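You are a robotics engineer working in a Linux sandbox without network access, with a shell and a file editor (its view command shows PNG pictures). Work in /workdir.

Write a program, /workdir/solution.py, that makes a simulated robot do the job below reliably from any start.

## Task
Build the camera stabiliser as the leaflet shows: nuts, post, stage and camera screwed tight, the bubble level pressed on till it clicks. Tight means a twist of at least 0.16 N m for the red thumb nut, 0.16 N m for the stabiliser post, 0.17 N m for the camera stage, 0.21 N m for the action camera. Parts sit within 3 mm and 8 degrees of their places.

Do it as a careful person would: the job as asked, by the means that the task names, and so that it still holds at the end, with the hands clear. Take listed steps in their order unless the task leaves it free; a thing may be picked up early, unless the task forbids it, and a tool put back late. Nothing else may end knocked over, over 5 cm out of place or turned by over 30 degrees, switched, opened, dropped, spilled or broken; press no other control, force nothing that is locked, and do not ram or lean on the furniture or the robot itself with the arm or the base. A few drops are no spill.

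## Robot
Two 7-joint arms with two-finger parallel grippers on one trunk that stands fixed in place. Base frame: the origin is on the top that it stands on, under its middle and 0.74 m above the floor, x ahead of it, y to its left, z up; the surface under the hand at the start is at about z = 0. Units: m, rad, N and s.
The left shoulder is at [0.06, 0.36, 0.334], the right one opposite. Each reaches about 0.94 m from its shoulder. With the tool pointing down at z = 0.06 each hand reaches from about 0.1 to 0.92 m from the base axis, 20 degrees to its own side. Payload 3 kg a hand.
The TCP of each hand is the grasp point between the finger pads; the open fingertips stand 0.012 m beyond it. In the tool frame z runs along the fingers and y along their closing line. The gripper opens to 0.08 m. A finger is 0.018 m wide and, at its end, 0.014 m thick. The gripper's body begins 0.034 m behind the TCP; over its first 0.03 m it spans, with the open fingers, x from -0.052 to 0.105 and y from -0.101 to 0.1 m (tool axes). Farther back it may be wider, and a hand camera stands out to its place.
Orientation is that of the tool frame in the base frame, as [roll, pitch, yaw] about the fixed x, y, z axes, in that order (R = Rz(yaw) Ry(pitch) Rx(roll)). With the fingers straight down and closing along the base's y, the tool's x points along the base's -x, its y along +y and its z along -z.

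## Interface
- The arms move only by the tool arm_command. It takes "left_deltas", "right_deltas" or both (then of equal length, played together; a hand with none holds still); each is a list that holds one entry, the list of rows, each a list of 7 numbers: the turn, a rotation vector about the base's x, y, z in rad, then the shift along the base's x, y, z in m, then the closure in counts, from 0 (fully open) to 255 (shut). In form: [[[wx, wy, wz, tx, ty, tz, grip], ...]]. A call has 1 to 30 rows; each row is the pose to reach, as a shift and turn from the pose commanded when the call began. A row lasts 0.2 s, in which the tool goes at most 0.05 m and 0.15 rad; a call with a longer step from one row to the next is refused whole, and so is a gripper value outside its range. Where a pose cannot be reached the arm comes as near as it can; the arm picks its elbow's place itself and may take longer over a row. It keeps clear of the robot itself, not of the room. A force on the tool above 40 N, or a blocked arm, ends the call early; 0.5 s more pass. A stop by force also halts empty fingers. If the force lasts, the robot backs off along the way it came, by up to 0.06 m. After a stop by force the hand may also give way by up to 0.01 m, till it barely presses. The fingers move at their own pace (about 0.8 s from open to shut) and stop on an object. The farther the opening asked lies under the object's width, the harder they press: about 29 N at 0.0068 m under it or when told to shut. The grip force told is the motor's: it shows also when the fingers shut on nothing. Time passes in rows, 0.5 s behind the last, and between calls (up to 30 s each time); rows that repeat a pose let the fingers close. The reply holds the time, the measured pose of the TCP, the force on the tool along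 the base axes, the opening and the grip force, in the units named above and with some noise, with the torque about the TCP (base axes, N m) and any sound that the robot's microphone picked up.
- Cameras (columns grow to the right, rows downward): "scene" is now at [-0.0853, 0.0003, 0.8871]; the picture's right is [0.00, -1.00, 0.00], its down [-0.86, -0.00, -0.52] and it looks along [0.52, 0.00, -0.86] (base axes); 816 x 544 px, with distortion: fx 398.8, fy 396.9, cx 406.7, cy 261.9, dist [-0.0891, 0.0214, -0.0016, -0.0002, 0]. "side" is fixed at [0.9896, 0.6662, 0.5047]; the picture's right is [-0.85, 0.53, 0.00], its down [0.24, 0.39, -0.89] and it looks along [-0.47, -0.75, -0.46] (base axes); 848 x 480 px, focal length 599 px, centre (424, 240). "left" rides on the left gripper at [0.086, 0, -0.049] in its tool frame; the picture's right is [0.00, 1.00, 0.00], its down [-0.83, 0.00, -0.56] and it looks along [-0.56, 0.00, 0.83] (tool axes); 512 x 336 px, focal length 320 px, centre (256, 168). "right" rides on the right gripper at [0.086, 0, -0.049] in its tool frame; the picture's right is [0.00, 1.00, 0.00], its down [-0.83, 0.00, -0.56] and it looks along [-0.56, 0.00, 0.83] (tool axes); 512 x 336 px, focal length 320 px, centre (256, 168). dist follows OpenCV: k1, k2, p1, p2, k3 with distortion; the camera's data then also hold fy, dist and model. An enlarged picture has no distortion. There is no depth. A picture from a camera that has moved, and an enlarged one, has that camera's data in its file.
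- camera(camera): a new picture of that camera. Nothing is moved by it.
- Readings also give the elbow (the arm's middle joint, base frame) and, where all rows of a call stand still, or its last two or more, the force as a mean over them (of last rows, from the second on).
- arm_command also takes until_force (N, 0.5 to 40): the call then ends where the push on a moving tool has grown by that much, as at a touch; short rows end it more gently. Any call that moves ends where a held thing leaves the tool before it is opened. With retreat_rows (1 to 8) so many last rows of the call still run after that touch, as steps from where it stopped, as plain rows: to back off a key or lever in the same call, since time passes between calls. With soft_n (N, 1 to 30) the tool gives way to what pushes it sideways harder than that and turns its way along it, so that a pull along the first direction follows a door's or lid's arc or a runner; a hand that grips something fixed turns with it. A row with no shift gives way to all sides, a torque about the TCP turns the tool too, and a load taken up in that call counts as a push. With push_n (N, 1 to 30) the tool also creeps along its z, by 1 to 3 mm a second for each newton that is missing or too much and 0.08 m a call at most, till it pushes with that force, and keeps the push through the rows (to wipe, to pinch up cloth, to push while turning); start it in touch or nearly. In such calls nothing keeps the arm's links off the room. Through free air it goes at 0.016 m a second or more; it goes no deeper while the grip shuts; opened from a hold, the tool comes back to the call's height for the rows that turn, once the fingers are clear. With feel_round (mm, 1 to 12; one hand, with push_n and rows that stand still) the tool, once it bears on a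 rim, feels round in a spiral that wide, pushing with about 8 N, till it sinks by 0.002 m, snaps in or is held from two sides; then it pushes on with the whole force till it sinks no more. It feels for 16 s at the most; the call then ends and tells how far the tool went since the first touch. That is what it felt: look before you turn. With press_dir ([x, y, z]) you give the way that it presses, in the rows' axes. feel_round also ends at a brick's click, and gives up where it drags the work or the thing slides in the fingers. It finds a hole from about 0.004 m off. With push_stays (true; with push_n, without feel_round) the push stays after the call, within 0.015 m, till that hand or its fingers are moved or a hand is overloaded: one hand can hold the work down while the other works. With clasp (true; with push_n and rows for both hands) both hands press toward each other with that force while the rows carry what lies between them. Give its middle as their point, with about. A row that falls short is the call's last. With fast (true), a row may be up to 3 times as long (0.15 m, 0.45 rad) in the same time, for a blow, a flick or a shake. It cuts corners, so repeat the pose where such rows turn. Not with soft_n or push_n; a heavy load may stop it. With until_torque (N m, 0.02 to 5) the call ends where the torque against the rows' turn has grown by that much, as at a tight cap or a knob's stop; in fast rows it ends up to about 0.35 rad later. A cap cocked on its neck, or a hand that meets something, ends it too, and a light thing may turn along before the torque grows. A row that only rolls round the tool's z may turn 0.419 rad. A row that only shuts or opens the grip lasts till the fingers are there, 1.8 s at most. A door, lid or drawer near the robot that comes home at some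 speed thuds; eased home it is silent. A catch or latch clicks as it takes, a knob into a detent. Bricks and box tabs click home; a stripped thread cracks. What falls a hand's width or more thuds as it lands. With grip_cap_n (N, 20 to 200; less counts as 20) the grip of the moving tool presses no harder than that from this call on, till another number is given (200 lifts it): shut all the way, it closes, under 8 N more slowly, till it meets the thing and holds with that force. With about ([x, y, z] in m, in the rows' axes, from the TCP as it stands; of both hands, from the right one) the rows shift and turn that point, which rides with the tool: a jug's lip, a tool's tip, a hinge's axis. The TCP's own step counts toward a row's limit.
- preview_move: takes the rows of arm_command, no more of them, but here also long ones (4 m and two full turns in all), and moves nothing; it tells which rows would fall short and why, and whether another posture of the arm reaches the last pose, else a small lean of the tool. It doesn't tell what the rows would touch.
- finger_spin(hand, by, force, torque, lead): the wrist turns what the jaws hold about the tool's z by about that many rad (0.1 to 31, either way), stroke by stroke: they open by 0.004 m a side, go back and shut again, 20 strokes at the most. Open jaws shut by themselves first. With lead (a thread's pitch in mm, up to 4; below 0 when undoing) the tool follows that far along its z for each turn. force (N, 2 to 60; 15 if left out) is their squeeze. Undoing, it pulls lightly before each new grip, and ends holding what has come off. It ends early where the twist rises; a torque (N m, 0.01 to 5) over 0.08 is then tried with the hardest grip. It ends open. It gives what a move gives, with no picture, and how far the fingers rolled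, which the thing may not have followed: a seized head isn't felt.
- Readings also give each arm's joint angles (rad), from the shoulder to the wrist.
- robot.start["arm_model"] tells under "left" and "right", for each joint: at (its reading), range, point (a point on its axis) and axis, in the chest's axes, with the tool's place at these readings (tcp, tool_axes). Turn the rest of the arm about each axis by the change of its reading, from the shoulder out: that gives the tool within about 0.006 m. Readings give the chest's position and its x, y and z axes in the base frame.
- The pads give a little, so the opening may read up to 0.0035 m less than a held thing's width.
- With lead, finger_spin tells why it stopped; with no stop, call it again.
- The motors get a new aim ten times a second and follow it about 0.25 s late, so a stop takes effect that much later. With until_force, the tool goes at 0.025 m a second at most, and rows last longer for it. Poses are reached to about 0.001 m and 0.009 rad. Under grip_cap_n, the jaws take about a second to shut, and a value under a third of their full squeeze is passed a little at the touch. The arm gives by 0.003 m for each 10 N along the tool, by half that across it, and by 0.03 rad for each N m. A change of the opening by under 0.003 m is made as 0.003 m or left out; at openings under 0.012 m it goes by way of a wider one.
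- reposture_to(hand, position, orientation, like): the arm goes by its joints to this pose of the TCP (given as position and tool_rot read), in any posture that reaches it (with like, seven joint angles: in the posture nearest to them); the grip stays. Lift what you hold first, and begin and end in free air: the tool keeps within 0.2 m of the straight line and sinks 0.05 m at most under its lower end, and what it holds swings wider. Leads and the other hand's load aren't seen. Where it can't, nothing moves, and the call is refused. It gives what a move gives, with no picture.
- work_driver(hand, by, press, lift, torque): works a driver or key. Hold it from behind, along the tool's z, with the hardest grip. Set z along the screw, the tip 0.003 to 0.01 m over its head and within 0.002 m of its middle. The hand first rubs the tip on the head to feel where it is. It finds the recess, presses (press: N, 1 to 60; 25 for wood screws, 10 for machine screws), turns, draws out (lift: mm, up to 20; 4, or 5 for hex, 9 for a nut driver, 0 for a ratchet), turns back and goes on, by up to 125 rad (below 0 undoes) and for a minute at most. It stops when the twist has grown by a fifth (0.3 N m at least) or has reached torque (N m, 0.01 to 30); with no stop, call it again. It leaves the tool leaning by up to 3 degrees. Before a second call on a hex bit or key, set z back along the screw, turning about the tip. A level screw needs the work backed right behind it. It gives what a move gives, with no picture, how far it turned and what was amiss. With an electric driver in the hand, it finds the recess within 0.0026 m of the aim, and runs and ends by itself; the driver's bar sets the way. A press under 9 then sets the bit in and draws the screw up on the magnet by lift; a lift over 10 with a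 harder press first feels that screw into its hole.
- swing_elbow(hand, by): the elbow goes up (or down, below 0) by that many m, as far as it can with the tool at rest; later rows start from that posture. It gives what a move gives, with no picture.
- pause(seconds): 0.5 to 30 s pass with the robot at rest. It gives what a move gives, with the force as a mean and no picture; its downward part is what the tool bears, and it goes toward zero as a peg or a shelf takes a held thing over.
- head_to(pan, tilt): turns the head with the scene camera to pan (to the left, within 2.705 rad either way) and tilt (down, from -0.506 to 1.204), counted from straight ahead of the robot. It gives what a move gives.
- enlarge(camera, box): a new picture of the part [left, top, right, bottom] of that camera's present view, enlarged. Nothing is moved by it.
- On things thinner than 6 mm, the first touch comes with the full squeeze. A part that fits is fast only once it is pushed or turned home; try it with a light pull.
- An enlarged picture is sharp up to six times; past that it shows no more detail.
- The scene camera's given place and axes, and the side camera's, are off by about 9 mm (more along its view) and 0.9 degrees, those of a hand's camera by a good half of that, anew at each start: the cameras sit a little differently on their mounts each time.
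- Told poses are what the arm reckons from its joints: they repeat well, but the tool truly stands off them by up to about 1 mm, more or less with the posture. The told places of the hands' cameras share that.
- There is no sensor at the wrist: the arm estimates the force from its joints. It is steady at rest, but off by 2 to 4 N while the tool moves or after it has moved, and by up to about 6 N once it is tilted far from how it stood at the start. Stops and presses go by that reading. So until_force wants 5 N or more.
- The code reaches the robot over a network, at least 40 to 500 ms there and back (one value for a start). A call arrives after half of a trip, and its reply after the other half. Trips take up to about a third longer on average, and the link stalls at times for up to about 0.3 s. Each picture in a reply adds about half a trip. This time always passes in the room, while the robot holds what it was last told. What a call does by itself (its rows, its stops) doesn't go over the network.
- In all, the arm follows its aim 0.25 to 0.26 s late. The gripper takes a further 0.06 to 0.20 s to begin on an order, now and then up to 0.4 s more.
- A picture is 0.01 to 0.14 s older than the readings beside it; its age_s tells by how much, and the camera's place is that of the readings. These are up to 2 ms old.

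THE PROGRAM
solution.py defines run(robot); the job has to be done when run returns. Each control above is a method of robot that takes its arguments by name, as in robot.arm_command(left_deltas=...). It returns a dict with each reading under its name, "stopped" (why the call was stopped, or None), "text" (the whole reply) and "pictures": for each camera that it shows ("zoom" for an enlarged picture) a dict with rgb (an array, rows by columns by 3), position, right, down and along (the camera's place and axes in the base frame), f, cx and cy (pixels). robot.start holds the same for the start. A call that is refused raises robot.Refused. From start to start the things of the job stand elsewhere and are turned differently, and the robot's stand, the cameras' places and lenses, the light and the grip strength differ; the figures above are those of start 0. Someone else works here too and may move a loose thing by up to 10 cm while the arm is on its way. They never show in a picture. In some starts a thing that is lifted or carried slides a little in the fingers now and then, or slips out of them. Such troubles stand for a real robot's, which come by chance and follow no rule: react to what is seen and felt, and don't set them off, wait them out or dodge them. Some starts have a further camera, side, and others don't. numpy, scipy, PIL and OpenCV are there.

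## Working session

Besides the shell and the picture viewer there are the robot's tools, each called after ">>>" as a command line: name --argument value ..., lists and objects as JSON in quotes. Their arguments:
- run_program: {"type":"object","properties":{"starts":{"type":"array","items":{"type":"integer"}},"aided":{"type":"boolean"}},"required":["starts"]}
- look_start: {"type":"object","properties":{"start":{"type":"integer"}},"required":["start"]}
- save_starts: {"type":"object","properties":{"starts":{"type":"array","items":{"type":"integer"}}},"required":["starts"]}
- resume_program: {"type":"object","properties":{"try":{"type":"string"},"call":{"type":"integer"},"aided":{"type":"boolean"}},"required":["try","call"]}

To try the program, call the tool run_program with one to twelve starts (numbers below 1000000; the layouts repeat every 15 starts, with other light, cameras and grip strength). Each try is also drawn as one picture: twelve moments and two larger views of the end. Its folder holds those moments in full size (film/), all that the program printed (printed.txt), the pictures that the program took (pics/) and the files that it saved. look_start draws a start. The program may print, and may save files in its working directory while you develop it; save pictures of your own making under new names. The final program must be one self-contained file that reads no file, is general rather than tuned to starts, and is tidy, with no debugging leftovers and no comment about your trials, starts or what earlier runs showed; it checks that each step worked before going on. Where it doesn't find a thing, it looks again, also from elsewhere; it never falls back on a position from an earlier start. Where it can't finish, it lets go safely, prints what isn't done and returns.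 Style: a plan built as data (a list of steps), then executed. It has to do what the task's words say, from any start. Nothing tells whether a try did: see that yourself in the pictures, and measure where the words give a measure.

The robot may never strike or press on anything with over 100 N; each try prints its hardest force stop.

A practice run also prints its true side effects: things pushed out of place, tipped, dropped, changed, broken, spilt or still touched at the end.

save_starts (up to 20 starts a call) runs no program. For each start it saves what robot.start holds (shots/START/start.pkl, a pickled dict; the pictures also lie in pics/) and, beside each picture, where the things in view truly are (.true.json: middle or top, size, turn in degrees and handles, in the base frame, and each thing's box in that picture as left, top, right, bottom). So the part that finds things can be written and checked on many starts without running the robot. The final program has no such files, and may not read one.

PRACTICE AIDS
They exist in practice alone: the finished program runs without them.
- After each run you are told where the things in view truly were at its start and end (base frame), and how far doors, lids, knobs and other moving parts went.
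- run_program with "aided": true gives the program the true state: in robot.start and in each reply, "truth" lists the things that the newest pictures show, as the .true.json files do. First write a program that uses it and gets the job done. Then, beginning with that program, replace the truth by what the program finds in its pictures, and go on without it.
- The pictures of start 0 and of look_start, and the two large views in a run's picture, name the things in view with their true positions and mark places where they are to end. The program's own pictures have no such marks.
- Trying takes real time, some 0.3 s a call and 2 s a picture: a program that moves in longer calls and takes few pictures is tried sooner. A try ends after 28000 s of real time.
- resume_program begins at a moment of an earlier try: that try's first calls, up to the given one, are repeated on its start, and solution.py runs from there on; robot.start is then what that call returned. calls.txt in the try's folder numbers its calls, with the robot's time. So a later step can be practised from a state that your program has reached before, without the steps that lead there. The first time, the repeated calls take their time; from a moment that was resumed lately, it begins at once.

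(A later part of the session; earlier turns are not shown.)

View /workdir/tmp/m.png

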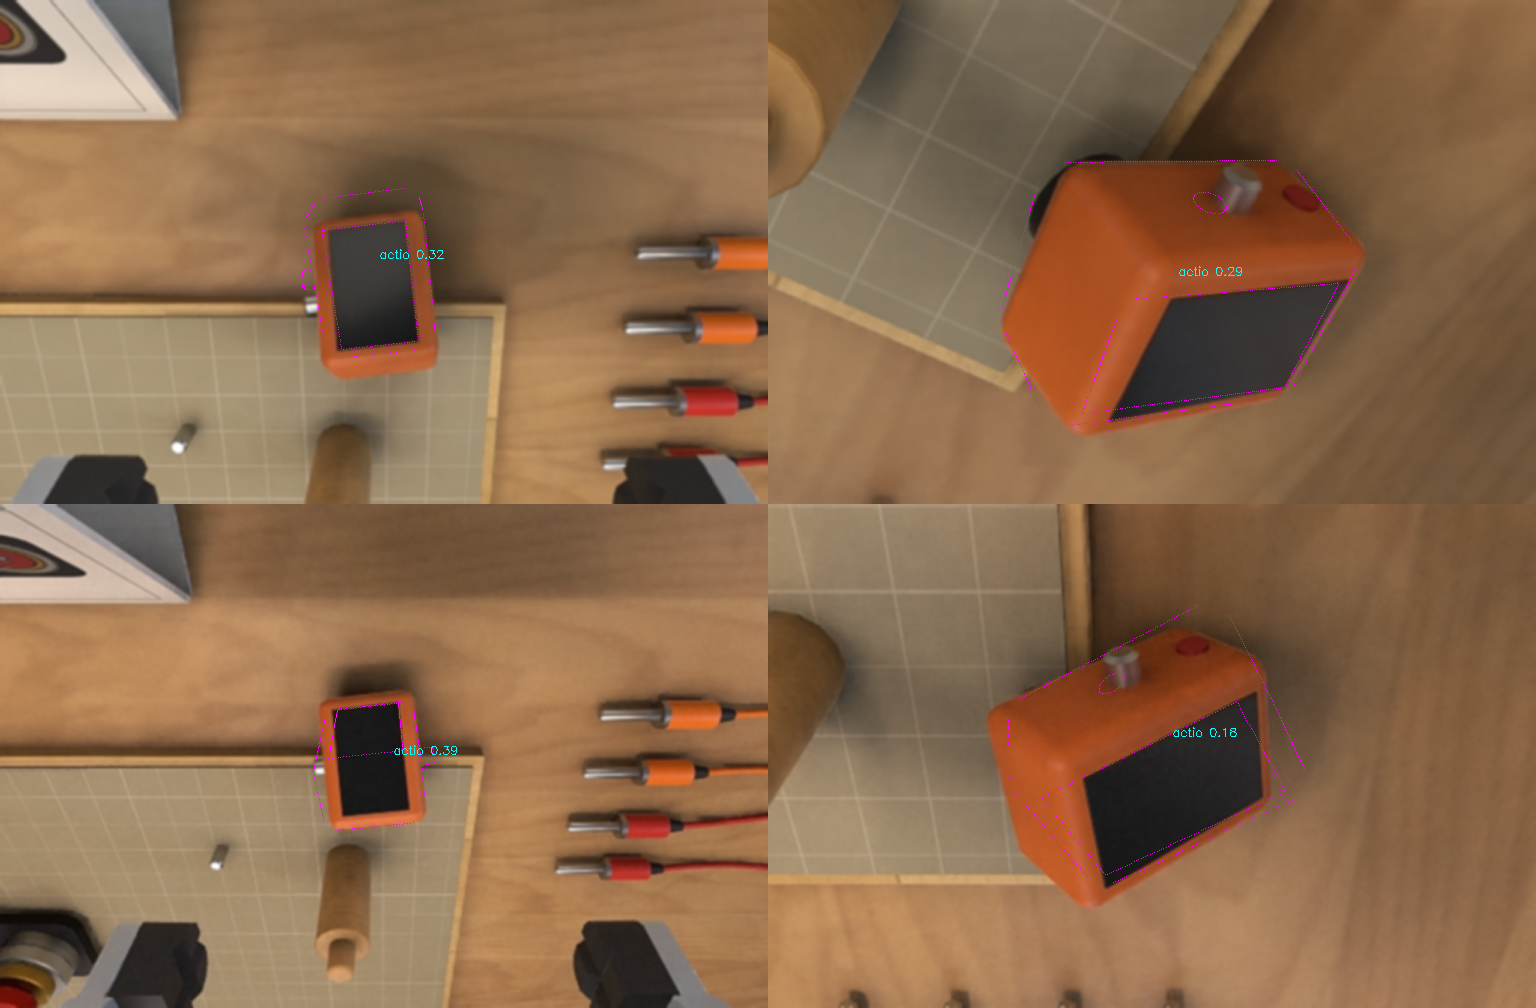

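```bash
cd /workdir && wc -l src/*.py && cat src/a_geometry.py src/b_parts.py
```

```text
  218 src/a_geometry.py
  163 src/b_parts.py
  398 src/c_vision.py
  295 src/d_arm.py
   98 src/e_grasps.py
  748 src/f_job.py
 1920 total
"""Builds the camera stabiliser from the loose parts on the bench.

The head camera finds the parts, the hand cameras measure them against edge models, and every
move is first played through on a model of the arm and the bench. PLAN lists the steps.
Lengths are in metres, except in the drawings of the parts, which are in millimetres.
"""
from collections import Counter
from contextlib import contextmanager, suppress
from copy import copy
from dataclasses import dataclass
from functools import cached_property, lru_cache
from itertools import product, takewhile

import cv2
import numpy as np
from scipy.spatial.transform import Rotation

MM = 0.001
DEG = np.pi / 180
X, Y, Z = np.eye(3)


class Failed(Exception):
    """A step did not work."""


class OutOfReach(Failed):
    """An arm has no free way to where it should go."""


# ---------------------------------------------------------------------------- geometry

def norm(v):
    return np.sqrt((v * v).sum(-1))


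def unit(v):
    return v / np.maximum(norm(v), 1e-12)[..., None]


def turn(vector):
    return cv2.Rodrigues(np.asarray(vector, float))[0]


def turn_vector(R):
    return Rotation.from_matrix(R).as_rotvec()


def angle_between(a, b):
    return np.arccos(np.clip(a @ b, -1, 1))


def wrapped(angle, period=2 * np.pi):
    return (angle + period / 2) % period - period / 2


def swing(a, b):
    """The shortest turn that takes direction a to direction b, as a vector."""
    axis = np.cross(a, b)
    return angle_between(a, b) * (unit(axis) if norm(axis) > 1e-9 else X)


class Pose:
    def __init__(self, p=(0, 0, 0), R=np.eye(3)):
        self.p, self.R = np.array(p, float), np.array(R, float)

    def __call__(self, points):
        return np.asarray(points) @ self.R.T + self.p

    def __matmul__(self, other):
        return Pose(self(other.p), self.R @ other.R)

    def local(self, points):
        return (points - self.p) @ self.R

    def inverse(self):
        return Pose(-self.p @ self.R, self.R.T)

    def shifted(self, by):
        return Pose(self.p + by, self.R)

    def turned(self, vector, about=None):
        about = self.p if about is None else about
        R = turn(vector)
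        return Pose(about + R @ (self.p - about), R @ self.R)

    @property
    def axis(self):
        return self.R[:, 2]

    @property
    def yaw(self):
        return np.arctan2(self.R[1, 0], self.R[0, 0])

    @property
    def tilt(self):
        return angle_between(self.axis, Z)


def upright(p, yaw=0.0):
    return Pose(p, turn(Z * yaw))


class Solid:
    """A prism along z with rounded corners, and perhaps a bore and chamfers."""

    def __init__(self, colour, half, z, corner=0.3, bore=0, chamfer=0, at=(0, 0, 0), R=np.eye(3),
                 rims=(True, True)):
        self.colour, self.rims = colour, rims
        self.half = np.array([*half, (z[1] - z[0]) / 2]) * MM
        self.corner, self.bore, self.chamfer = corner * MM, bore * MM, chamfer * MM
        self.pose = Pose(np.array(at) * MM, R) @ Pose(Z * (z[0] + z[1]) / 2 * MM)
        self.radius = np.hypot(norm(self.half[:2] - self.corner) + self.corner, self.half[2])

    def distance(self, points):
        Q = np.abs(self.pose.local(points))
        u, v = Q[..., 0] - self.half[0] + self.corner, Q[..., 1] - self.half[1] + self.corner
        side = np.hypot(np.maximum(u, 0), np.maximum(v, 0)) + np.minimum(np.maximum(u, v), 0) - self.corner
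        if self.bore:
            side = np.maximum(side, self.bore - np.hypot(Q[..., 0], Q[..., 1]))
        end = Q[..., 2] - self.half[2]
        plain = np.hypot(np.maximum(side, 0), np.maximum(end, 0)) + np.minimum(np.maximum(side, end), 0)
        return np.maximum(plain, (side + end + self.chamfer) * 0.707)

    def blocks(self, points, eye):
        """Which points this solid hides from the eye."""
        start = self.pose.local(points)
        ray = self.pose.local(eye) - start + 1e-12
        a, b = (-self.half - start) / ray, (self.half - start) / ray
        near, far = np.maximum(np.minimum(a, b).max(1), 0), np.minimum(np.maximum(a, b).min(1), 1)
        hit = far > near
        if hit.any():
            t = near[hit, None] + (far - near)[hit, None] * np.linspace(0.02, 0.98, 12)
            samples = points[hit, None] + t[..., None] * (eye - points[hit])[:, None]
            hit[hit] = (self.distance(samples) < -0.1 * MM).any(1)
        return hit

    def ring(self, core, radius, z, step):
        """Points and tangents round a rectangle grown by a radius."""
        angles = np.concatenate([(k + np.linspace(0, 1, 16)) * np.pi / 2 for k in range(5)])
        signs = np.repeat([(1, 1), (-1, 1), (-1, -1), (1, -1), (1, 1)], 16, axis=0)
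        line = (signs * core + radius * np.c_[np.cos(angles), np.sin(angles)])[:65]
        along = np.r_[0, np.cumsum(norm(np.diff(line, axis=0)))]
        count = max(8, int(along[-1] / step))
        t = (np.arange(count) + 0.5) / count * along[-1]
        here, ahead = (np.c_[np.interp(s, along, line[:, 0]), np.interp(s, along, line[:, 1]), z + 0 * t]
                       for s in (t - 1e-5, t + 1e-5))
        return here, unit(ahead - here)

    def creases(self, step):
        core, c = self.half[:2] - self.corner, self.chamfer
        for sign, shown in zip((-1, 1), self.rims):
            for inset, drop in {(c, 0), (0, c)} if shown else ():
                z = sign * (self.half[2] - drop)
                yield self.ring(core, self.corner - inset, z, step)
                if self.bore:
                    yield self.ring(np.zeros(2), self.bore + inset, z, step)

    def grazed(self, eye, axis, length, step):
        """The lines along one axis where sight from the eye grazes the rounded corners."""
        i, j = (axis + 1) % 3, (axis + 2) % 3
        count = max(2, int(2 * length / step))
        core = self.half - self.corner
        for a, b in product((1, -1), repeat=2):
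            centre = np.array([a * core[i], b * core[j]])
            away = eye[[i, j]] - centre
            for sign in (1, -1):
                angle = np.arctan2(away[1], away[0]) + sign * np.arccos(min(1, self.corner / norm(away)))
                out = np.array([np.cos(angle), np.sin(angle)])
                if min(out * (a, b)) >= 0:
                    points = np.zeros((count, 3))
                    points[:, axis] = ((np.arange(count) + 0.5) / count * 2 - 1) * length
                    points[:, [i, j]] = centre + self.corner * out
                    yield points, np.tile(np.eye(3)[axis], (count, 1))

    def silhouettes(self, eye, step):
        return self.grazed(eye, 2, self.half[2] - self.chamfer, step)

    @lru_cache(maxsize=None)
    def fixed_lines(self, step):
        return list(self.creases(step))

    def lines(self, eye, step):
        """Points and tangents of all edges that may show from the eye."""
        found = [*self.fixed_lines(step), *self.silhouettes(self.pose.local(eye), step)]
        return [(self.pose(points), tangents @ self.pose.R.T) for points, tangents in found]

    @lru_cache(maxsize=None)
    def skin(self, step):
        """Points spread over the surface, and their normals."""
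        axes = [np.linspace(-h, h, int(2 * h / step) + 3) for h in self.half]
        points = np.array(list(product(*axes)))
        points = self.pose(points[(np.abs(points) > self.half - 1e-9).any(1)] * 1.01)
        for _ in range(3):
            depth = self.distance(points)
            normals = unit(np.column_stack([self.distance(points + 1e-6 * e) - depth for e in np.eye(3)]))
            points = points - depth[:, None] * normals
        return points, normals


class Pillow(Solid):
    """A box that is rounded on all its edges."""

    def distance(self, points):
        Q = np.abs(self.pose.local(points)) - self.half + self.corner
        return norm(np.maximum(Q, 0)) + np.minimum(Q.max(-1), 0) - self.corner

    def creases(self, step):
        return ()

    def silhouettes(self, eye, step):
        return [line for k in range(3) for line in self.grazed(eye, k, self.half[k] - self.corner, step)]


def tube(colour, radius, z, **details):
    return Solid(colour, (radius, radius), z, corner=radius, **details)


# ---------------------------------------------------------------------------- the things

@dataclass(eq=False)
class Grip:
    """Where a part can be pinched, in its own frame. Round parts need no closing axis."""
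    at: tuple
    width: float
    axis: np.ndarray = None
    tilt: tuple = (0, 1)      # tilts of the tool against the part's axis at which it can be mounted
    floor: float = 1.2        # how far over the part's base the fingertips stay


@dataclass(eq=False)
class Kind:
    """A sort of thing. It is spotted by the colour of its first solid."""
    name: str
    solids: list
    rests: tuple = (Z,)       # its directions that can point up where it lies
    grips: tuple = ()
    count: int = 1
    round: bool = True
    reversible: bool = False
    ready: tuple = (Z,)       # those rests from which it can be taken and mounted
    steady: float = 30        # degrees from which it falls back onto its base
    droop: float = 0          # degrees by which its weight tips it on its pin

    def __post_init__(self):
        self.hull = np.vstack([s.skin(max(s.radius / 4, 3 * MM))[0] for s in self.solids])
        self.centre = (self.hull.min(0) + self.hull.max(0)) / 2
        self.radius = norm(self.hull - self.centre).max()
        self.height = self.hull[:, 2].max()


def washer(name, colour, radius, height, bore, chamfer, count, rests=(Z,)):
    return Kind(name, [tube(colour, radius, (0, height), bore=bore, chamfer=chamfer)], rests,
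                [Grip((0, 0, height / 2), 2 * radius)], count, reversible=True, ready=(Z, -Z))


TOP, BOTTOM, NEITHER = (False, True), (True, False), (False, False)
FACING_FRONT = turn(X * 90 * DEG)

LARGE = washer("large counterweight", "steel", 23, 10, 4.6, 1, 4, (Z, X))
SMALL = washer("small counterweight", "brass", 18, 9, 4.6, 1, 2, (Z, X))
RING = washer("bearing ring", "brass", 15, 8, 7.5, 0.5, 1, (Z, X))
COLLAR = washer("top collar", "steel", 13, 11, 7.5, 0.5, 1, (Z, X))
NUT = Kind("red thumb nut", [
    tube("red", 14, (4, 14), bore=4.25, chamfer=0.6),
    tube("red", 9, (0, 4.6), bore=4.25, chamfer=0.5, rims=BOTTOM),
], (Z, X, -Z), [Grip((0, 0, 9), 28, floor=3.5)], count=2)
LEVEL = Kind("bubble level", [
    tube("dark", 11, (0, 14), chamfer=1),
    tube("green", 9, (13, 14.3), rims=TOP),
], (Z, X, -Z), [Grip((0, 0, 7), 22, floor=3)])
STAGE = Kind("camera stage", [
    tube("dark", 24, (12, 22), chamfer=1),
    tube("dark", 13.75, (0, 12.5), rims=BOTTOM),
    tube("steel", 20, (21, 22.3), rims=TOP),
    tube("steel", 3.1, (22, 28), chamfer=0.8),
], (Z, X, unit(X - 0.85 * Z), unit(X + 0.85 * Z), unit(0.3 * X - Z)), [Grip((0, 0, 17), 48)], steady=25)
POST = Kind("stabiliser post", [
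    tube("dark", 10.25, (13.5, 109.5), rims=NEITHER),
    tube("steel", 11, (0, 14)),
    tube("steel", 11, (109, 116), chamfer=0.5),
    tube("steel", 7, (115, 155.5), chamfer=1.75, rims=TOP),
    tube("steel", 3.9, (154, 165), chamfer=1, rims=TOP),
], (Z, X), [Grip((0, 0, 146), 14), Grip((0, 0, 85), 20.5, tilt=None)], steady=3)
CAMERA = Kind("action camera", [
    Pillow("orange", (30, 17), (0, 44), corner=5.25),
    tube("steel", 3.9, (43, 50.5), chamfer=0.6, rims=TOP),
    Solid("dark", (24, 15), (0, 1.4), at=(0, 17.4, 22), R=FACING_FRONT, rims=BOTTOM),
    tube("dark", 11, (-1, 7), chamfer=1, at=(10, -17, 22), R=FACING_FRONT, rims=TOP),
    tube("dark", 3.3, (-0.2, 1), rims=BOTTOM),
], (Z, Y, -Y, X, -X, -Z), [Grip((0, 0, 30), 60, X), Grip((-14, 0, 24), 34.5, Y, None)],
    round=False, steady=11)
HANDLE = Kind("gimbal handle", [
    tube("blue", 16, (0, 20), bore=7.5, chamfer=0.6),
    Solid("steel", (4, 20.5), (8, 16), at=(0, -35.5, 0)),
    tube("steel", 4.25, (-3, 16.5), at=(0, -56, 0), rims=TOP),
    tube("dark", 12.25, (-60, -2), chamfer=3.25, at=(0, -56, 0)),
], (Z, X, -X, unit(Y - Z)), [Grip((0, 0, 13), 32), Grip((0, -56, -25), 24.5, Y, (55, 96)),
                             Grip((0, -33, 12), 9.5, Z, None)], round=False, ready=(X, -X), steady=15, droop=3.5)
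STUD_SPACING = 72
FOOT = Kind("stabiliser foot", [
    Solid("dark", (100, 29), (3, 11.7), corner=12.5),
    Solid("dark", (85, 20), (0, 4), corner=6, rims=NEITHER),
    tube("steel", 3.9, (11, 23.5), chamfer=1.2, rims=TOP),
    *[solid for x in (-STUD_SPACING, STUD_SPACING) for solid in (
        tube("dark", 3.7, (11, 36), at=(x, 0, 0), rims=NEITHER),
        tube("steel", 3.9, (35, 53.8), chamfer=1.2, at=(x, 0, 0), rims=TOP))],
], round=False)
PEG = Kind("wooden peg", [tube("wood", 14, (0, 62)), tube("wood", 7, (61, 78), chamfer=1, rims=TOP)])
PIN = Kind("pin that the post stood on", [tube("steel", 4, (0, 12))])
MAT = Kind("mat", [
    Solid("mat", (345, 155), (10, 12), rims=TOP),
    Solid("wood", (350, 160), (0, 11)),
], round=False)
LEAFLET = Kind("leaflet", [
    Solid("paper", (210, 152), (-3, 0), at=(0, 76, 133), R=turn(X * 60 * DEG), rims=TOP),
], round=False)
FINGER = Kind("finger", [
    Solid("dark", (9.7, 8), (-8, 12.7), at=(0, 7.5, 0)),
    Solid("dark", (11, 13), (-34, -8), at=(0, 12.5, 0)),
], round=False)
PARTS = (POST, CAMERA, HANDLE, STAGE, LARGE, SMALL, NUT, RING, COLLAR, LEVEL)
MAT_HEIGHT = 12 * MM


class Thing:
    def __init__(self, kind, pose, score=0.0):
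        self.kind, self.pose, self.score = kind, pose, score

    @property
    def centre(self):
        return self.pose(self.kind.centre)

    @property
    def hull(self):
        return self.pose(self.kind.hull)

    @property
    def top(self):
        return self.pose.p[2] + (self.kind.hull @ self.pose.R[2]).max()

    def moved(self, motion):
        return Thing(self.kind, motion @ self.pose, self.score)

    def distance(self, points):
        points = self.pose.local(points)
        return np.min([s.distance(points) for s in self.kind.solids], axis=0)

    def blocks(self, points, eye):
        middle = points.mean(0)
        sight, off = eye - middle, self.centre - middle
        miss = norm(off - sight * np.clip(off @ sight / (sight @ sight), 0, 1))
        if miss > self.kind.radius + norm(points - middle).max():
            return np.zeros(len(points), bool)
        points, eye = self.pose.local(points), self.pose.local(eye)
        return np.any([s.blocks(points, eye) for s in self.kind.solids], axis=0)

    def outline(self, eye, step):
        """Points and tangents of the edges that the thing itself leaves in sight."""
        lines = [line for s in self.kind.solids for line in s.lines(self.pose.local(eye), step)]
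        points, tangents = self.pose(np.vstack([p for p, _ in lines])), np.vstack([t for _, t in lines])
        seen = ~self.blocks(points, eye)
        return points[seen], tangents[seen] @ self.pose.R.T

    def face(self, eye):
        """Points on the surface that is turned to the eye, and the index of their colour."""
        points, colours = [], []
        for solid in self.kind.solids:
            skin, normals = solid.skin(max(self.kind.radius / 6, 3 * MM))
            facing = (normals * unit(self.pose.local(eye) - skin)).sum(1) > 0.3
            points.append(self.pose(skin[facing] - normals[facing] * 0.05 * MM))
            colours += [list(COLOURS).index(solid.colour)] * facing.sum()
        points = np.vstack(points)
        seen = ~self.blocks(points, eye)
        return points[seen], np.array(colours, int)[seen]


def hidden(points, eye, things):
    return np.any([np.zeros(len(points), bool)] + [t.blocks(points, eye) for t in things if len(points)], axis=0)
```

```bash
cd /workdir && cat src/c_vision.py
```

```text
# ---------------------------------------------------------------------------- vision

ANY = (-1e3, -999, 999, 1e3)
COLOURS = {  # hue, saturation and value, each rising, level and falling, with the mat as reference
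    "dark": (ANY, ANY, (-1, 0, 0.28, 0.40)),
    "steel": (ANY, (-1, 0, 0.14, 0.24), (0.18, 0.28, 9, 10)),
    "brass": ((36, 40, 85, 95), (0.26, 0.40, 9, 10), (0.12, 0.22, 9, 10)),
    "dull brass": ((30, 34, 85, 95), (0.62, 0.72, 9, 10), (0.12, 0.22, 9, 10)),
    "glint": ((50, 60, 100, 125), (0.12, 0.19, 9, 10), (0.70, 0.85, 9, 10)),
    "red": ((-25, -15, 11, 17), (0.40, 0.55, 9, 10), (0.08, 0.15, 9, 10)),
    "orange": ((9, 15, 27, 33), (0.48, 0.60, 9, 10), (0.10, 0.18, 9, 10)),
    "green": ((62, 72, 125, 140), (0.35, 0.50, 9, 10), (0.12, 0.25, 9, 10)),
    "blue": ((180, 195, 240, 255), (0.35, 0.50, 9, 10), (0.06, 0.12, 9, 10)),
    "wood": ((24, 30, 42, 47), (0.30, 0.40, 0.65, 0.78), (0.12, 0.22, 9, 10)),
    "paper": (ANY, (-1, 0, 0.16, 0.24), (0.50, 0.65, 9, 10)),
    "mat": ((38, 44, 62, 75), (0.10, 0.17, 0.29, 0.36), (0.25, 0.40, 0.8, 1.0)),
}
MAT_COLOUR = np.array([0.57, 0.55, 0.44])
DIRECTIONS = 8
PLAUSIBLE, CLEAR = 0.18, 0.38  # scores of likeness
HAIR, CLOSE, WIDE = 1.2 * MM, 4 * MM, 18 * MM  # margins to obstacles


def grid(xs, ys, z):
    return np.array(list(product(np.arange(*xs), np.arange(*ys), [z])))


def camera_pose(picture):
    axes = np.column_stack([picture["right"], picture["down"], picture["along"]])
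    return Pose(picture["position"], Rotation.from_matrix(axes).as_matrix())


class View:
    """A picture, with its camera's pose corrected by the mount's error."""

    def __init__(self, picture, mount, mat_colour):
        self.told = camera_pose(picture)
        self.pose, self.mat_colour = self.told @ mount, mat_colour
        self.in_the_way = []
        self.f, self.centre = picture["f"], np.array([picture["cx"], picture["cy"]]) - 0.5
        self.rgb = cv2.GaussianBlur(picture["rgb"].astype("f4"), (0, 0), 0.9)
        self.tones = np.sqrt(self.rgb * 255 + 400)
        self.size = np.array(self.rgb.shape[1::-1])

    @property
    def eye(self):
        return self.pose.p

    def project(self, points, pose=None):
        Q = (pose or self.pose).local(points)
        return self.centre + self.f * Q[..., :2] / np.maximum(Q[..., 2:], 1e-3)

    def shows(self, pixels, margin=3):
        return ((pixels > margin) & (pixels < self.size - 1 - margin)).all(-1)

    def scale(self, point):
        """Metres to a pixel."""
        return norm(point - self.eye) / self.f

    def on_plane(self, pixels, z):
        rays = np.insert((pixels - self.centre) / self.f, 2, 1, axis=-1) @ self.pose.R.T
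        return self.eye + rays * (z - self.eye[2]) / rays[..., 2:]

    def colour_at(self, points):
        pixels = self.project(points)
        u, v = pixels[self.shows(pixels)].round().astype(int).T
        return np.median(self.rgb[v, u], axis=0)

    def middle_of(self, colour, points):
        """The pixel in the middle of those points that have a colour."""
        pixels = self.project(points)
        pixels = pixels[self.shows(pixels)]
        u, v = pixels.round().astype(int).T
        return np.average(pixels, axis=0, weights=self.colour_map(colour)[v, u] + 1e-3)

    @cached_property
    def colour_maps(self):
        hsv = cv2.cvtColor(self.rgb * (MAT_COLOUR / self.mat_colour).astype("f4"), cv2.COLOR_RGB2HSV)
        channels = (hsv[..., 0] + 60) % 360 - 60, hsv[..., 1], hsv[..., 2]
        maps = {name: np.prod([np.minimum((c - a) / (b - a), (e - c) / (e - d)).clip(0, 1)
                               for c, (a, b, d, e) in zip(channels, ranges)], axis=0)
                for name, ranges in COLOURS.items()}
        maps["brass"] = np.max([maps["brass"], maps["dull brass"], maps["glint"]], axis=0)
        return np.array(list(maps.values()))

    def colour_map(self, colour):
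        return self.colour_maps[list(COLOURS).index(colour)]

    def only(self, colour):
        """This view with nothing in it but the patches of one colour."""
        view = copy(self)
        view.tones = cv2.merge([cv2.GaussianBlur(self.colour_map(colour), (0, 0), 1.5) * 60] * 3)
        return view

    @cached_property
    def edge_maps(self):
        """For each direction of an edge, how clearly one runs near each pixel."""
        gx, gy = (cv2.Sobel(self.tones, cv2.CV_32F, *d, scale=1 / 8) for d in ((1, 0), (0, 1)))
        xx, xy, yy = (gx * gx).sum(2), (gx * gy).sum(2), (gy * gy).sum(2)
        energy = xx + yy + 1e-6
        strength = energy / (energy + 30)
        maps = []
        for angle in np.arange(DIRECTIONS) * np.pi / DIRECTIONS:
            c, s = float(np.cos(angle)), float(np.sin(angle))
            aligned = (s * s * xx - 2 * s * c * xy + c * c * yy) / energy
            maps.append(cv2.GaussianBlur(strength * aligned ** 4, (0, 0), 1.0))
        return np.array(maps)

    def tangents(self, points, directions):
        pixels = self.project(points)
        return pixels, unit(self.project(points + 1e-4 * directions) - pixels)

    def edges_near(self, points, directions, reach):
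        """The picture's edges across from the model's: their pixels, normals and weights."""
        pixels, along = self.tangents(points, directions)
        across = along[:, ::-1] * (1, -1)
        span = max(2.0, reach / self.scale(points.mean(0)))
        offsets = np.arange(-np.ceil(span) - 2, np.ceil(span) + 3)
        grid = (pixels[:, None, None] + offsets[:, None, None] * across[:, None, None]
                + np.array([[-1.5], [0], [1.5]]) * along[:, None, None])
        profile = cv2.remap(self.tones, grid.reshape(len(points), -1, 2).astype("f4"), None, cv2.INTER_LINEAR,
                            borderMode=cv2.BORDER_REPLICATE).reshape(len(points), -1, 3, 3).mean(2)
        slope = norm(profile[:, 2:] - profile[:, :-2]) / 2
        before, here, after, offsets = slope[:, :-2], slope[:, 1:-1], slope[:, 2:], offsets[2:-2]
        peaks = (here >= after) & (here > before)
        best = np.arange(len(points)), np.argmax(peaks * np.sqrt(here) * np.exp(-0.7 * (offsets / span) ** 2), 1)
        a, b, c = before[best], here[best], after[best]
        shift = offsets[best[1]] + np.clip((a - c) / 2 / np.minimum(a - 2 * b + c, -1e-6), -0.5, 0.5)
        return pixels + shift[:, None] * across, across, np.clip((b - 1) / 5, 0, 1) * peaks.any(1)

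    def in_sight(self, points, others):
        return self.shows(self.project(points)) & ~hidden(points, self.eye, [*others, *self.in_the_way])


def spacing(kind):
    return max(1.5 * MM, kind.radius / 40)


def fit(things, views, reaches, give, others=(), mount=False, about=None):
    """Moves the things as one, so that their edges meet those in the pictures.

    `reaches` are the search widths in mm, pass by pass. `give` is how far the present pose may
    be off: along x, y, z in mm and round them in degrees, about the middle or a given point. With
    `mount`, the error of the camera's mount is found as well, given to the views and returned.
    """
    give = np.r_[give, [10, 10, 10, 1, 1, 1] * mount] * np.tile(np.repeat([MM, DEG], 3), 1 + mount)
    middle = np.mean([t.centre for t in things], axis=0) if about is None else about
    error, moved = views[0].told.inverse() @ views[0].pose, np.zeros(len(give))
    for reach in reaches:
        found = []
        for view, thing in product(views, things):
            points, tangents = thing.outline(view.eye, spacing(thing.kind))
            seen = view.in_sight(points, [t for t in (*things, *others) if t is not thing])
            if seen.any():
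                found.append((view, points[seen], *view.edges_near(points[seen], tangents[seen], reach * MM)))
        if not found:
            break

        def changes(x):
            x = x * give
            motion = Pose().turned(x[3:6], middle).shifted(x[:3])
            return motion, error @ Pose(x[6:9], turn(x[9:])) if mount else None

        def misses(x):
            motion, fixed = changes(x)
            return np.concatenate([((view.project(motion(points), fixed and view.told @ fixed) - pixels) * across)
                                   .sum(1) * view.scale(middle) / MM for view, points, pixels, across, _ in found])

        x = np.zeros(len(give))
        miss, trust = misses(x), np.concatenate([f[-1] for f in found])
        J = np.column_stack([(misses(1e-3 * e) - miss) / 1e-3 for e in np.eye(len(x))])
        for share in (0.6, 0.6, 0.3, 0.3, 0.3):
            weights = trust / (1 + ((miss + J @ x) / (share * reach)) ** 2) / reach
            x = -np.linalg.solve(J.T @ (J * weights[:, None]) + np.eye(len(x)), J.T @ (weights * miss) + moved)
        motion, fixed = changes(x)
        middle, moved = motion(middle), moved + x
        for thing in things:
            thing.pose = motion @ thing.pose
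        if mount:
            error = fixed
            for view in views:
                view.pose = view.told @ error
    return error


def likeness(things, views, others=(), enough=np.inf):
    """From 0 to 1: how well the things' edges and colours agree with the pictures.

    It is lowered if most of their outline is out of sight, unless `enough` points of it show.
    """
    edges, colours, total = [], [], 0
    for view, thing in product(views, things):
        hiding = [t for t in (*things, *others) if t is not thing]
        points, tangents = thing.outline(view.eye, spacing(thing.kind))
        seen = view.in_sight(points, hiding)
        total += len(points)
        if seen.any():
            slack = max(0.4 * MM, 0.9 * view.scale(thing.centre), thing.kind.radius / 150)
            pixels, _, trust = view.edges_near(points[seen], tangents[seen], 1.5 * slack)
            miss = norm(pixels - view.project(points[seen])) * view.scale(thing.centre)
            edges.extend(trust * np.exp(-(miss / slack) ** 2))
            points, colour = thing.face(view.eye)
            seen = view.in_sight(points, hiding)
            u, v = view.project(points[seen]).round().astype(int).T
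            colours.extend(view.colour_maps[colour[seen], v, u])
    if not edges or not colours:
        return 0.0
    return np.mean(edges) * (0.2 + 0.8 * np.mean(colours)) * min(1, len(edges) / min(total / 1.5, enough))


def slide(view, thing, others, window):
    """Shifts the thing to where the picture looks most like it, and scores it there."""
    points, tangents = thing.outline(view.eye, max(2.5 * MM, thing.kind.radius / 25))
    seen = ~hidden(points, view.eye, others)
    pixels, along = view.tangents(points[seen], tangents[seen])
    direction = np.round(np.arctan2(along[:, 1], along[:, 0]) / np.pi * DIRECTIONS).astype(int) % DIRECTIONS
    skin, colour = thing.face(view.eye)
    shown = ~hidden(skin, view.eye, others)
    if min(seen.mean(), shown.mean()) < 0.3:
        return
    span = int(window / view.scale(thing.centre))
    shifts = np.array(list(product(np.arange(-span, span + 1, 1 if span < 12 else 2), repeat=2)))

    def mean(maps, layer, at):
        u, v = (np.clip(at[:, k, None].round().astype(int) + shifts[:, k], 0, view.size[k] - 1) for k in (0, 1))
        return maps[layer[:, None], v, u].mean(0)

    scores = (mean(view.edge_maps, direction, pixels)
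              * (0.1 + mean(view.colour_maps, colour[shown], view.project(skin[shown]))))
    target = view.on_plane(view.project(thing.centre) + shifts[scores.argmax()], thing.centre[2])
    thing.pose, thing.score = thing.pose.shifted(target - thing.centre), scores.max()


def blobs(view, kind, region):
    """Pixels where the picture has a patch of the kind's colour and size, the clearest first."""
    solid = kind.solids[0]
    size = np.sort(solid.half)[1] / view.scale(view.on_plane(view.size / 2, 0))
    shrink = max(1.0, size / 6)
    colours = {solid.colour, "steel" if kind is STAGE else "green" if kind is LEVEL else solid.colour}

    def blurred(image, by):
        image = cv2.resize(image, None, fx=1 / shrink, fy=1 / shrink, interpolation=cv2.INTER_AREA)
        return cv2.GaussianBlur(image, (0, 0), by * size / shrink)

    ground = cv2.medianBlur(view.tones.clip(0, 255).astype("u1"), 2 * min(int(3 * size), 100) + 1)
    stands_out = (norm(view.tones - ground) / 20).clip(0.2, 1)
    match = np.max([view.colour_map(c) for c in colours], axis=0) * stands_out
    enclosed = np.sort([blurred(edges, 1.0) for edges in view.edge_maps], axis=0)[:5].mean(0)
    match = (blurred(match, 0.7) - blurred(match, 1.8)) * enclosed / (enclosed + 0.02)
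    v, u = np.nonzero((match == cv2.dilate(match, np.ones((5, 5)))) & (match > 0.02))
    pixels = ((np.c_[u, v] + 0.5) * shrink - 0.5)[np.argsort(-match[v, u])]
    return pixels[region(view.on_plane(pixels, MAT_HEIGHT + min(kind.height / 2, 0.03)))]


class Bench:
    """What is known to stand on the bench."""

    def __init__(self):
        self.clear()

    def clear(self):
        self.mat, self.fixtures, self.built, self.loose = None, [], [], []

    @property
    def things(self):
        return [t for t in (self.mat, *self.fixtures, *self.built, *self.loose) if t]

    def outside(self, points):
        """How far points lie beyond the mat's edge, seen from above."""
        return (np.abs(self.mat.pose.local(points)[..., :2]) - MAT.solids[1].half[:2]).max(-1)

    def in_area(self, points):
        """Whether points lie on or near the mat, and not behind the leaflet."""
        inside = self.outside(points) < 0.16
        for leaflet in self.fixtures[:1]:
            local = leaflet.pose.local(points)
            inside &= (local[..., 1] < 0.01) | (np.abs(local[..., 0]) > LEAFLET.solids[0].half[0])
        return inside

    @property
    def foot(self):
        return self.built[0]

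    def move_work(self, pose):
        """Puts the foot there, with all that is built on it."""
        foot = self.foot.pose
        motion = Pose().turned(Z * (pose.yaw - foot.yaw), foot.p).shifted(pose.p - foot.p)
        for thing in self.built:
            thing.pose = motion @ thing.pose

    @contextmanager
    def without(self, thing):
        things = self.loose if thing in self.loose else self.built
        index = things.index(thing)
        things.remove(thing)
        try:
            yield
        finally:
            things.insert(index, thing)

    def apart_from(self, *things):
        return [t for t in self.things if t not in things]

    def is_clear(self, spheres, margin, close_to=()):
        """Whether spheres keep a margin; near some things, and then the ground, a hair is enough."""
        centres, radii = spheres[:, :3], spheres[:, 3]
        if (centres[:, 2] - radii).min() < (HAIR if close_to else margin):
            return False
        for thing in self.things:
            needed = radii + (HAIR if close_to and thing in (self.mat, *close_to) else margin)
            near = (norm(centres - thing.centre) < thing.kind.radius + needed) & (centres[:, 2] < thing.top + needed)
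            if near.any() and (thing.distance(centres[near]) < needed[near]).any():
                return False
        return True

    def intrusion(self, spheres):
        """How far spheres reach into the clutter that may lie to the left and right of the mat."""
        beyond = np.abs(self.mat.pose.local(spheres[:, :3])[:, 0]) - MAT.solids[1].half[0] - 0.05
        return max(0.0, (np.minimum(beyond, 0.1 - spheres[:, 2]) + spheres[:, 3]).max())

    def height_over_ground(self, kind, pose):
        points = pose(kind.hull)
        on_mat = self.outside(points) < 0 if self.mat else kind is not MAT
        return (points[:, 2] - MAT_HEIGHT * on_mat).min()

    def rest(self, view, kind, pose):
        """The pose, moved along the line of sight till the thing lies on the ground."""
        for _ in range(3):
            sight = view.eye - pose(kind.centre)
            pose = pose.shifted(-sight / sight[2] * self.height_over_ground(kind, pose))
        return pose

    def attitudes(self, kind, place):
        """The orientations in which a kind can lie at a place; upright comes first."""
        if kind in (MAT, LEAFLET):
            return [turn(Z * (90 + a) * DEG) for a in range(-15, 16, 3)]
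        found, step = [], 22.5 if kind.round and kind.radius < 0.05 else 15
        for up in kind.rests:
            yaws = [0] if kind.round and abs(up[2]) == 1 else np.arange(0, 180 if kind.reversible else 360, step)
            found += [turn(Z * yaw * DEG) @ turn(swing(up, Z)) for yaw in yaws]
        if kind.round and abs(self.outside(place)) < kind.radius + 0.008:
            beyond = self.mat.pose.local(place)[:2]
            near = np.abs(beyond) > MAT.solids[1].half[:2] - kind.radius - 0.008
            for out in {(near[0], 0), (0, near[1]), tuple(near)} - {(0, 0)}:
                axis = np.cross(Z, self.mat.pose.R[:, :2] @ unit(np.sign(beyond) * out))
                found += [turn(axis * a * DEG) @ turn(swing(up, Z))
                          for a in (14, 26, 38, 50) for up in kind.rests if abs(up[2]) == 1]
        return found

    def candidates(self, view, kind, pixel, others, only_upright=False):
        """The likeliest ways for a kind to lie at a pixel, fitted and scored."""
        anchor = kind.solids[0]
        place = view.on_plane(pixel, MAT_HEIGHT + anchor.pose.p[2])
        window = np.clip(anchor.half.max() - 0.4 * np.median(anchor.half), 0.009, 0.07)
        found = []
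        for R in self.attitudes(kind, place)[:1 if only_upright else None]:
            found.append(Thing(kind, self.rest(view, kind, Pose(place - R @ anchor.pose.p, R))))
            slide(view, found[-1], others, window)
        found = sorted(found, key=lambda t: -t.score)[:4]
        for thing in found:
            standing = thing.pose.tilt < DEG
            lean = 0 if standing and (kind.round or kind.radius > 0.1) else 6
            coarse = max(1, kind.radius / 0.06)
            if window > 0.03:
                slide(view, thing, others, window / 2)
            for reaches in ((4 * coarse, 3 * coarse), (2 * coarse, 1.5)):
                thing.pose = self.rest(view, kind, thing.pose)
                fit([thing], [view], reaches, (10, 10, 0, lean, lean, 10), others)
            thing.score = likeness([thing], [view], others) * (1 if standing else 0.92)
        return sorted(found, key=lambda t: -t.score)

    def recognise(self, views, wanted, region, known, expected=()):
        """Finds up to the wanted number of each kind, apart from the known things."""
        found = []
        for big, only_upright, needed in ((True, False, PLAUSIBLE), (False, True, CLEAR), (False, False, PLAUSIBLE)):
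            others, guesses = [*known, *found], []
            lacking = {k: n - sum(t.kind is k for t in found) for k, n in wanted.items() if (k.radius > 0.035) == big}
            for view, kind in product(views, lacking):
                hints = [view.project(t.pose(kind.solids[0].pose.p)) for t in expected if t.kind is kind]
                pixels = np.vstack([*hints, blobs(view, kind, region)])
                pixels = pixels[~hidden(view.on_plane(pixels, 0.015), view.eye, others)]
                for pixel in pixels[:lacking[kind] + (4 if big else 10)] if lacking[kind] else ():
                    if big and any(t.kind is kind and t.score > CLEAR for t, _ in guesses):
                        break
                    guesses.append((self.candidates(view, kind, pixel, others, only_upright)[0], view))
            accepted = []
            for guess, view in sorted(guesses, key=lambda g: -g[0].score):
                points = guess.pose(guess.kind.hull)
                taken = hidden(points + 0.2 * (points - view.eye), view.eye, accepted).mean() > 0.6
                clash = any((t.distance(points) < -2 * MM).mean() > 0.04 or norm(t.centre - guess.centre) < 0.01
                            for t in (*others, *accepted) if t.kind is not MAT)
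                if guess.score > needed and lacking[guess.kind] and region(guess.centre) and not (taken or clash):
                    accepted.append(guess)
                    lacking[guess.kind] -= 1
            found += accepted
        return found
```

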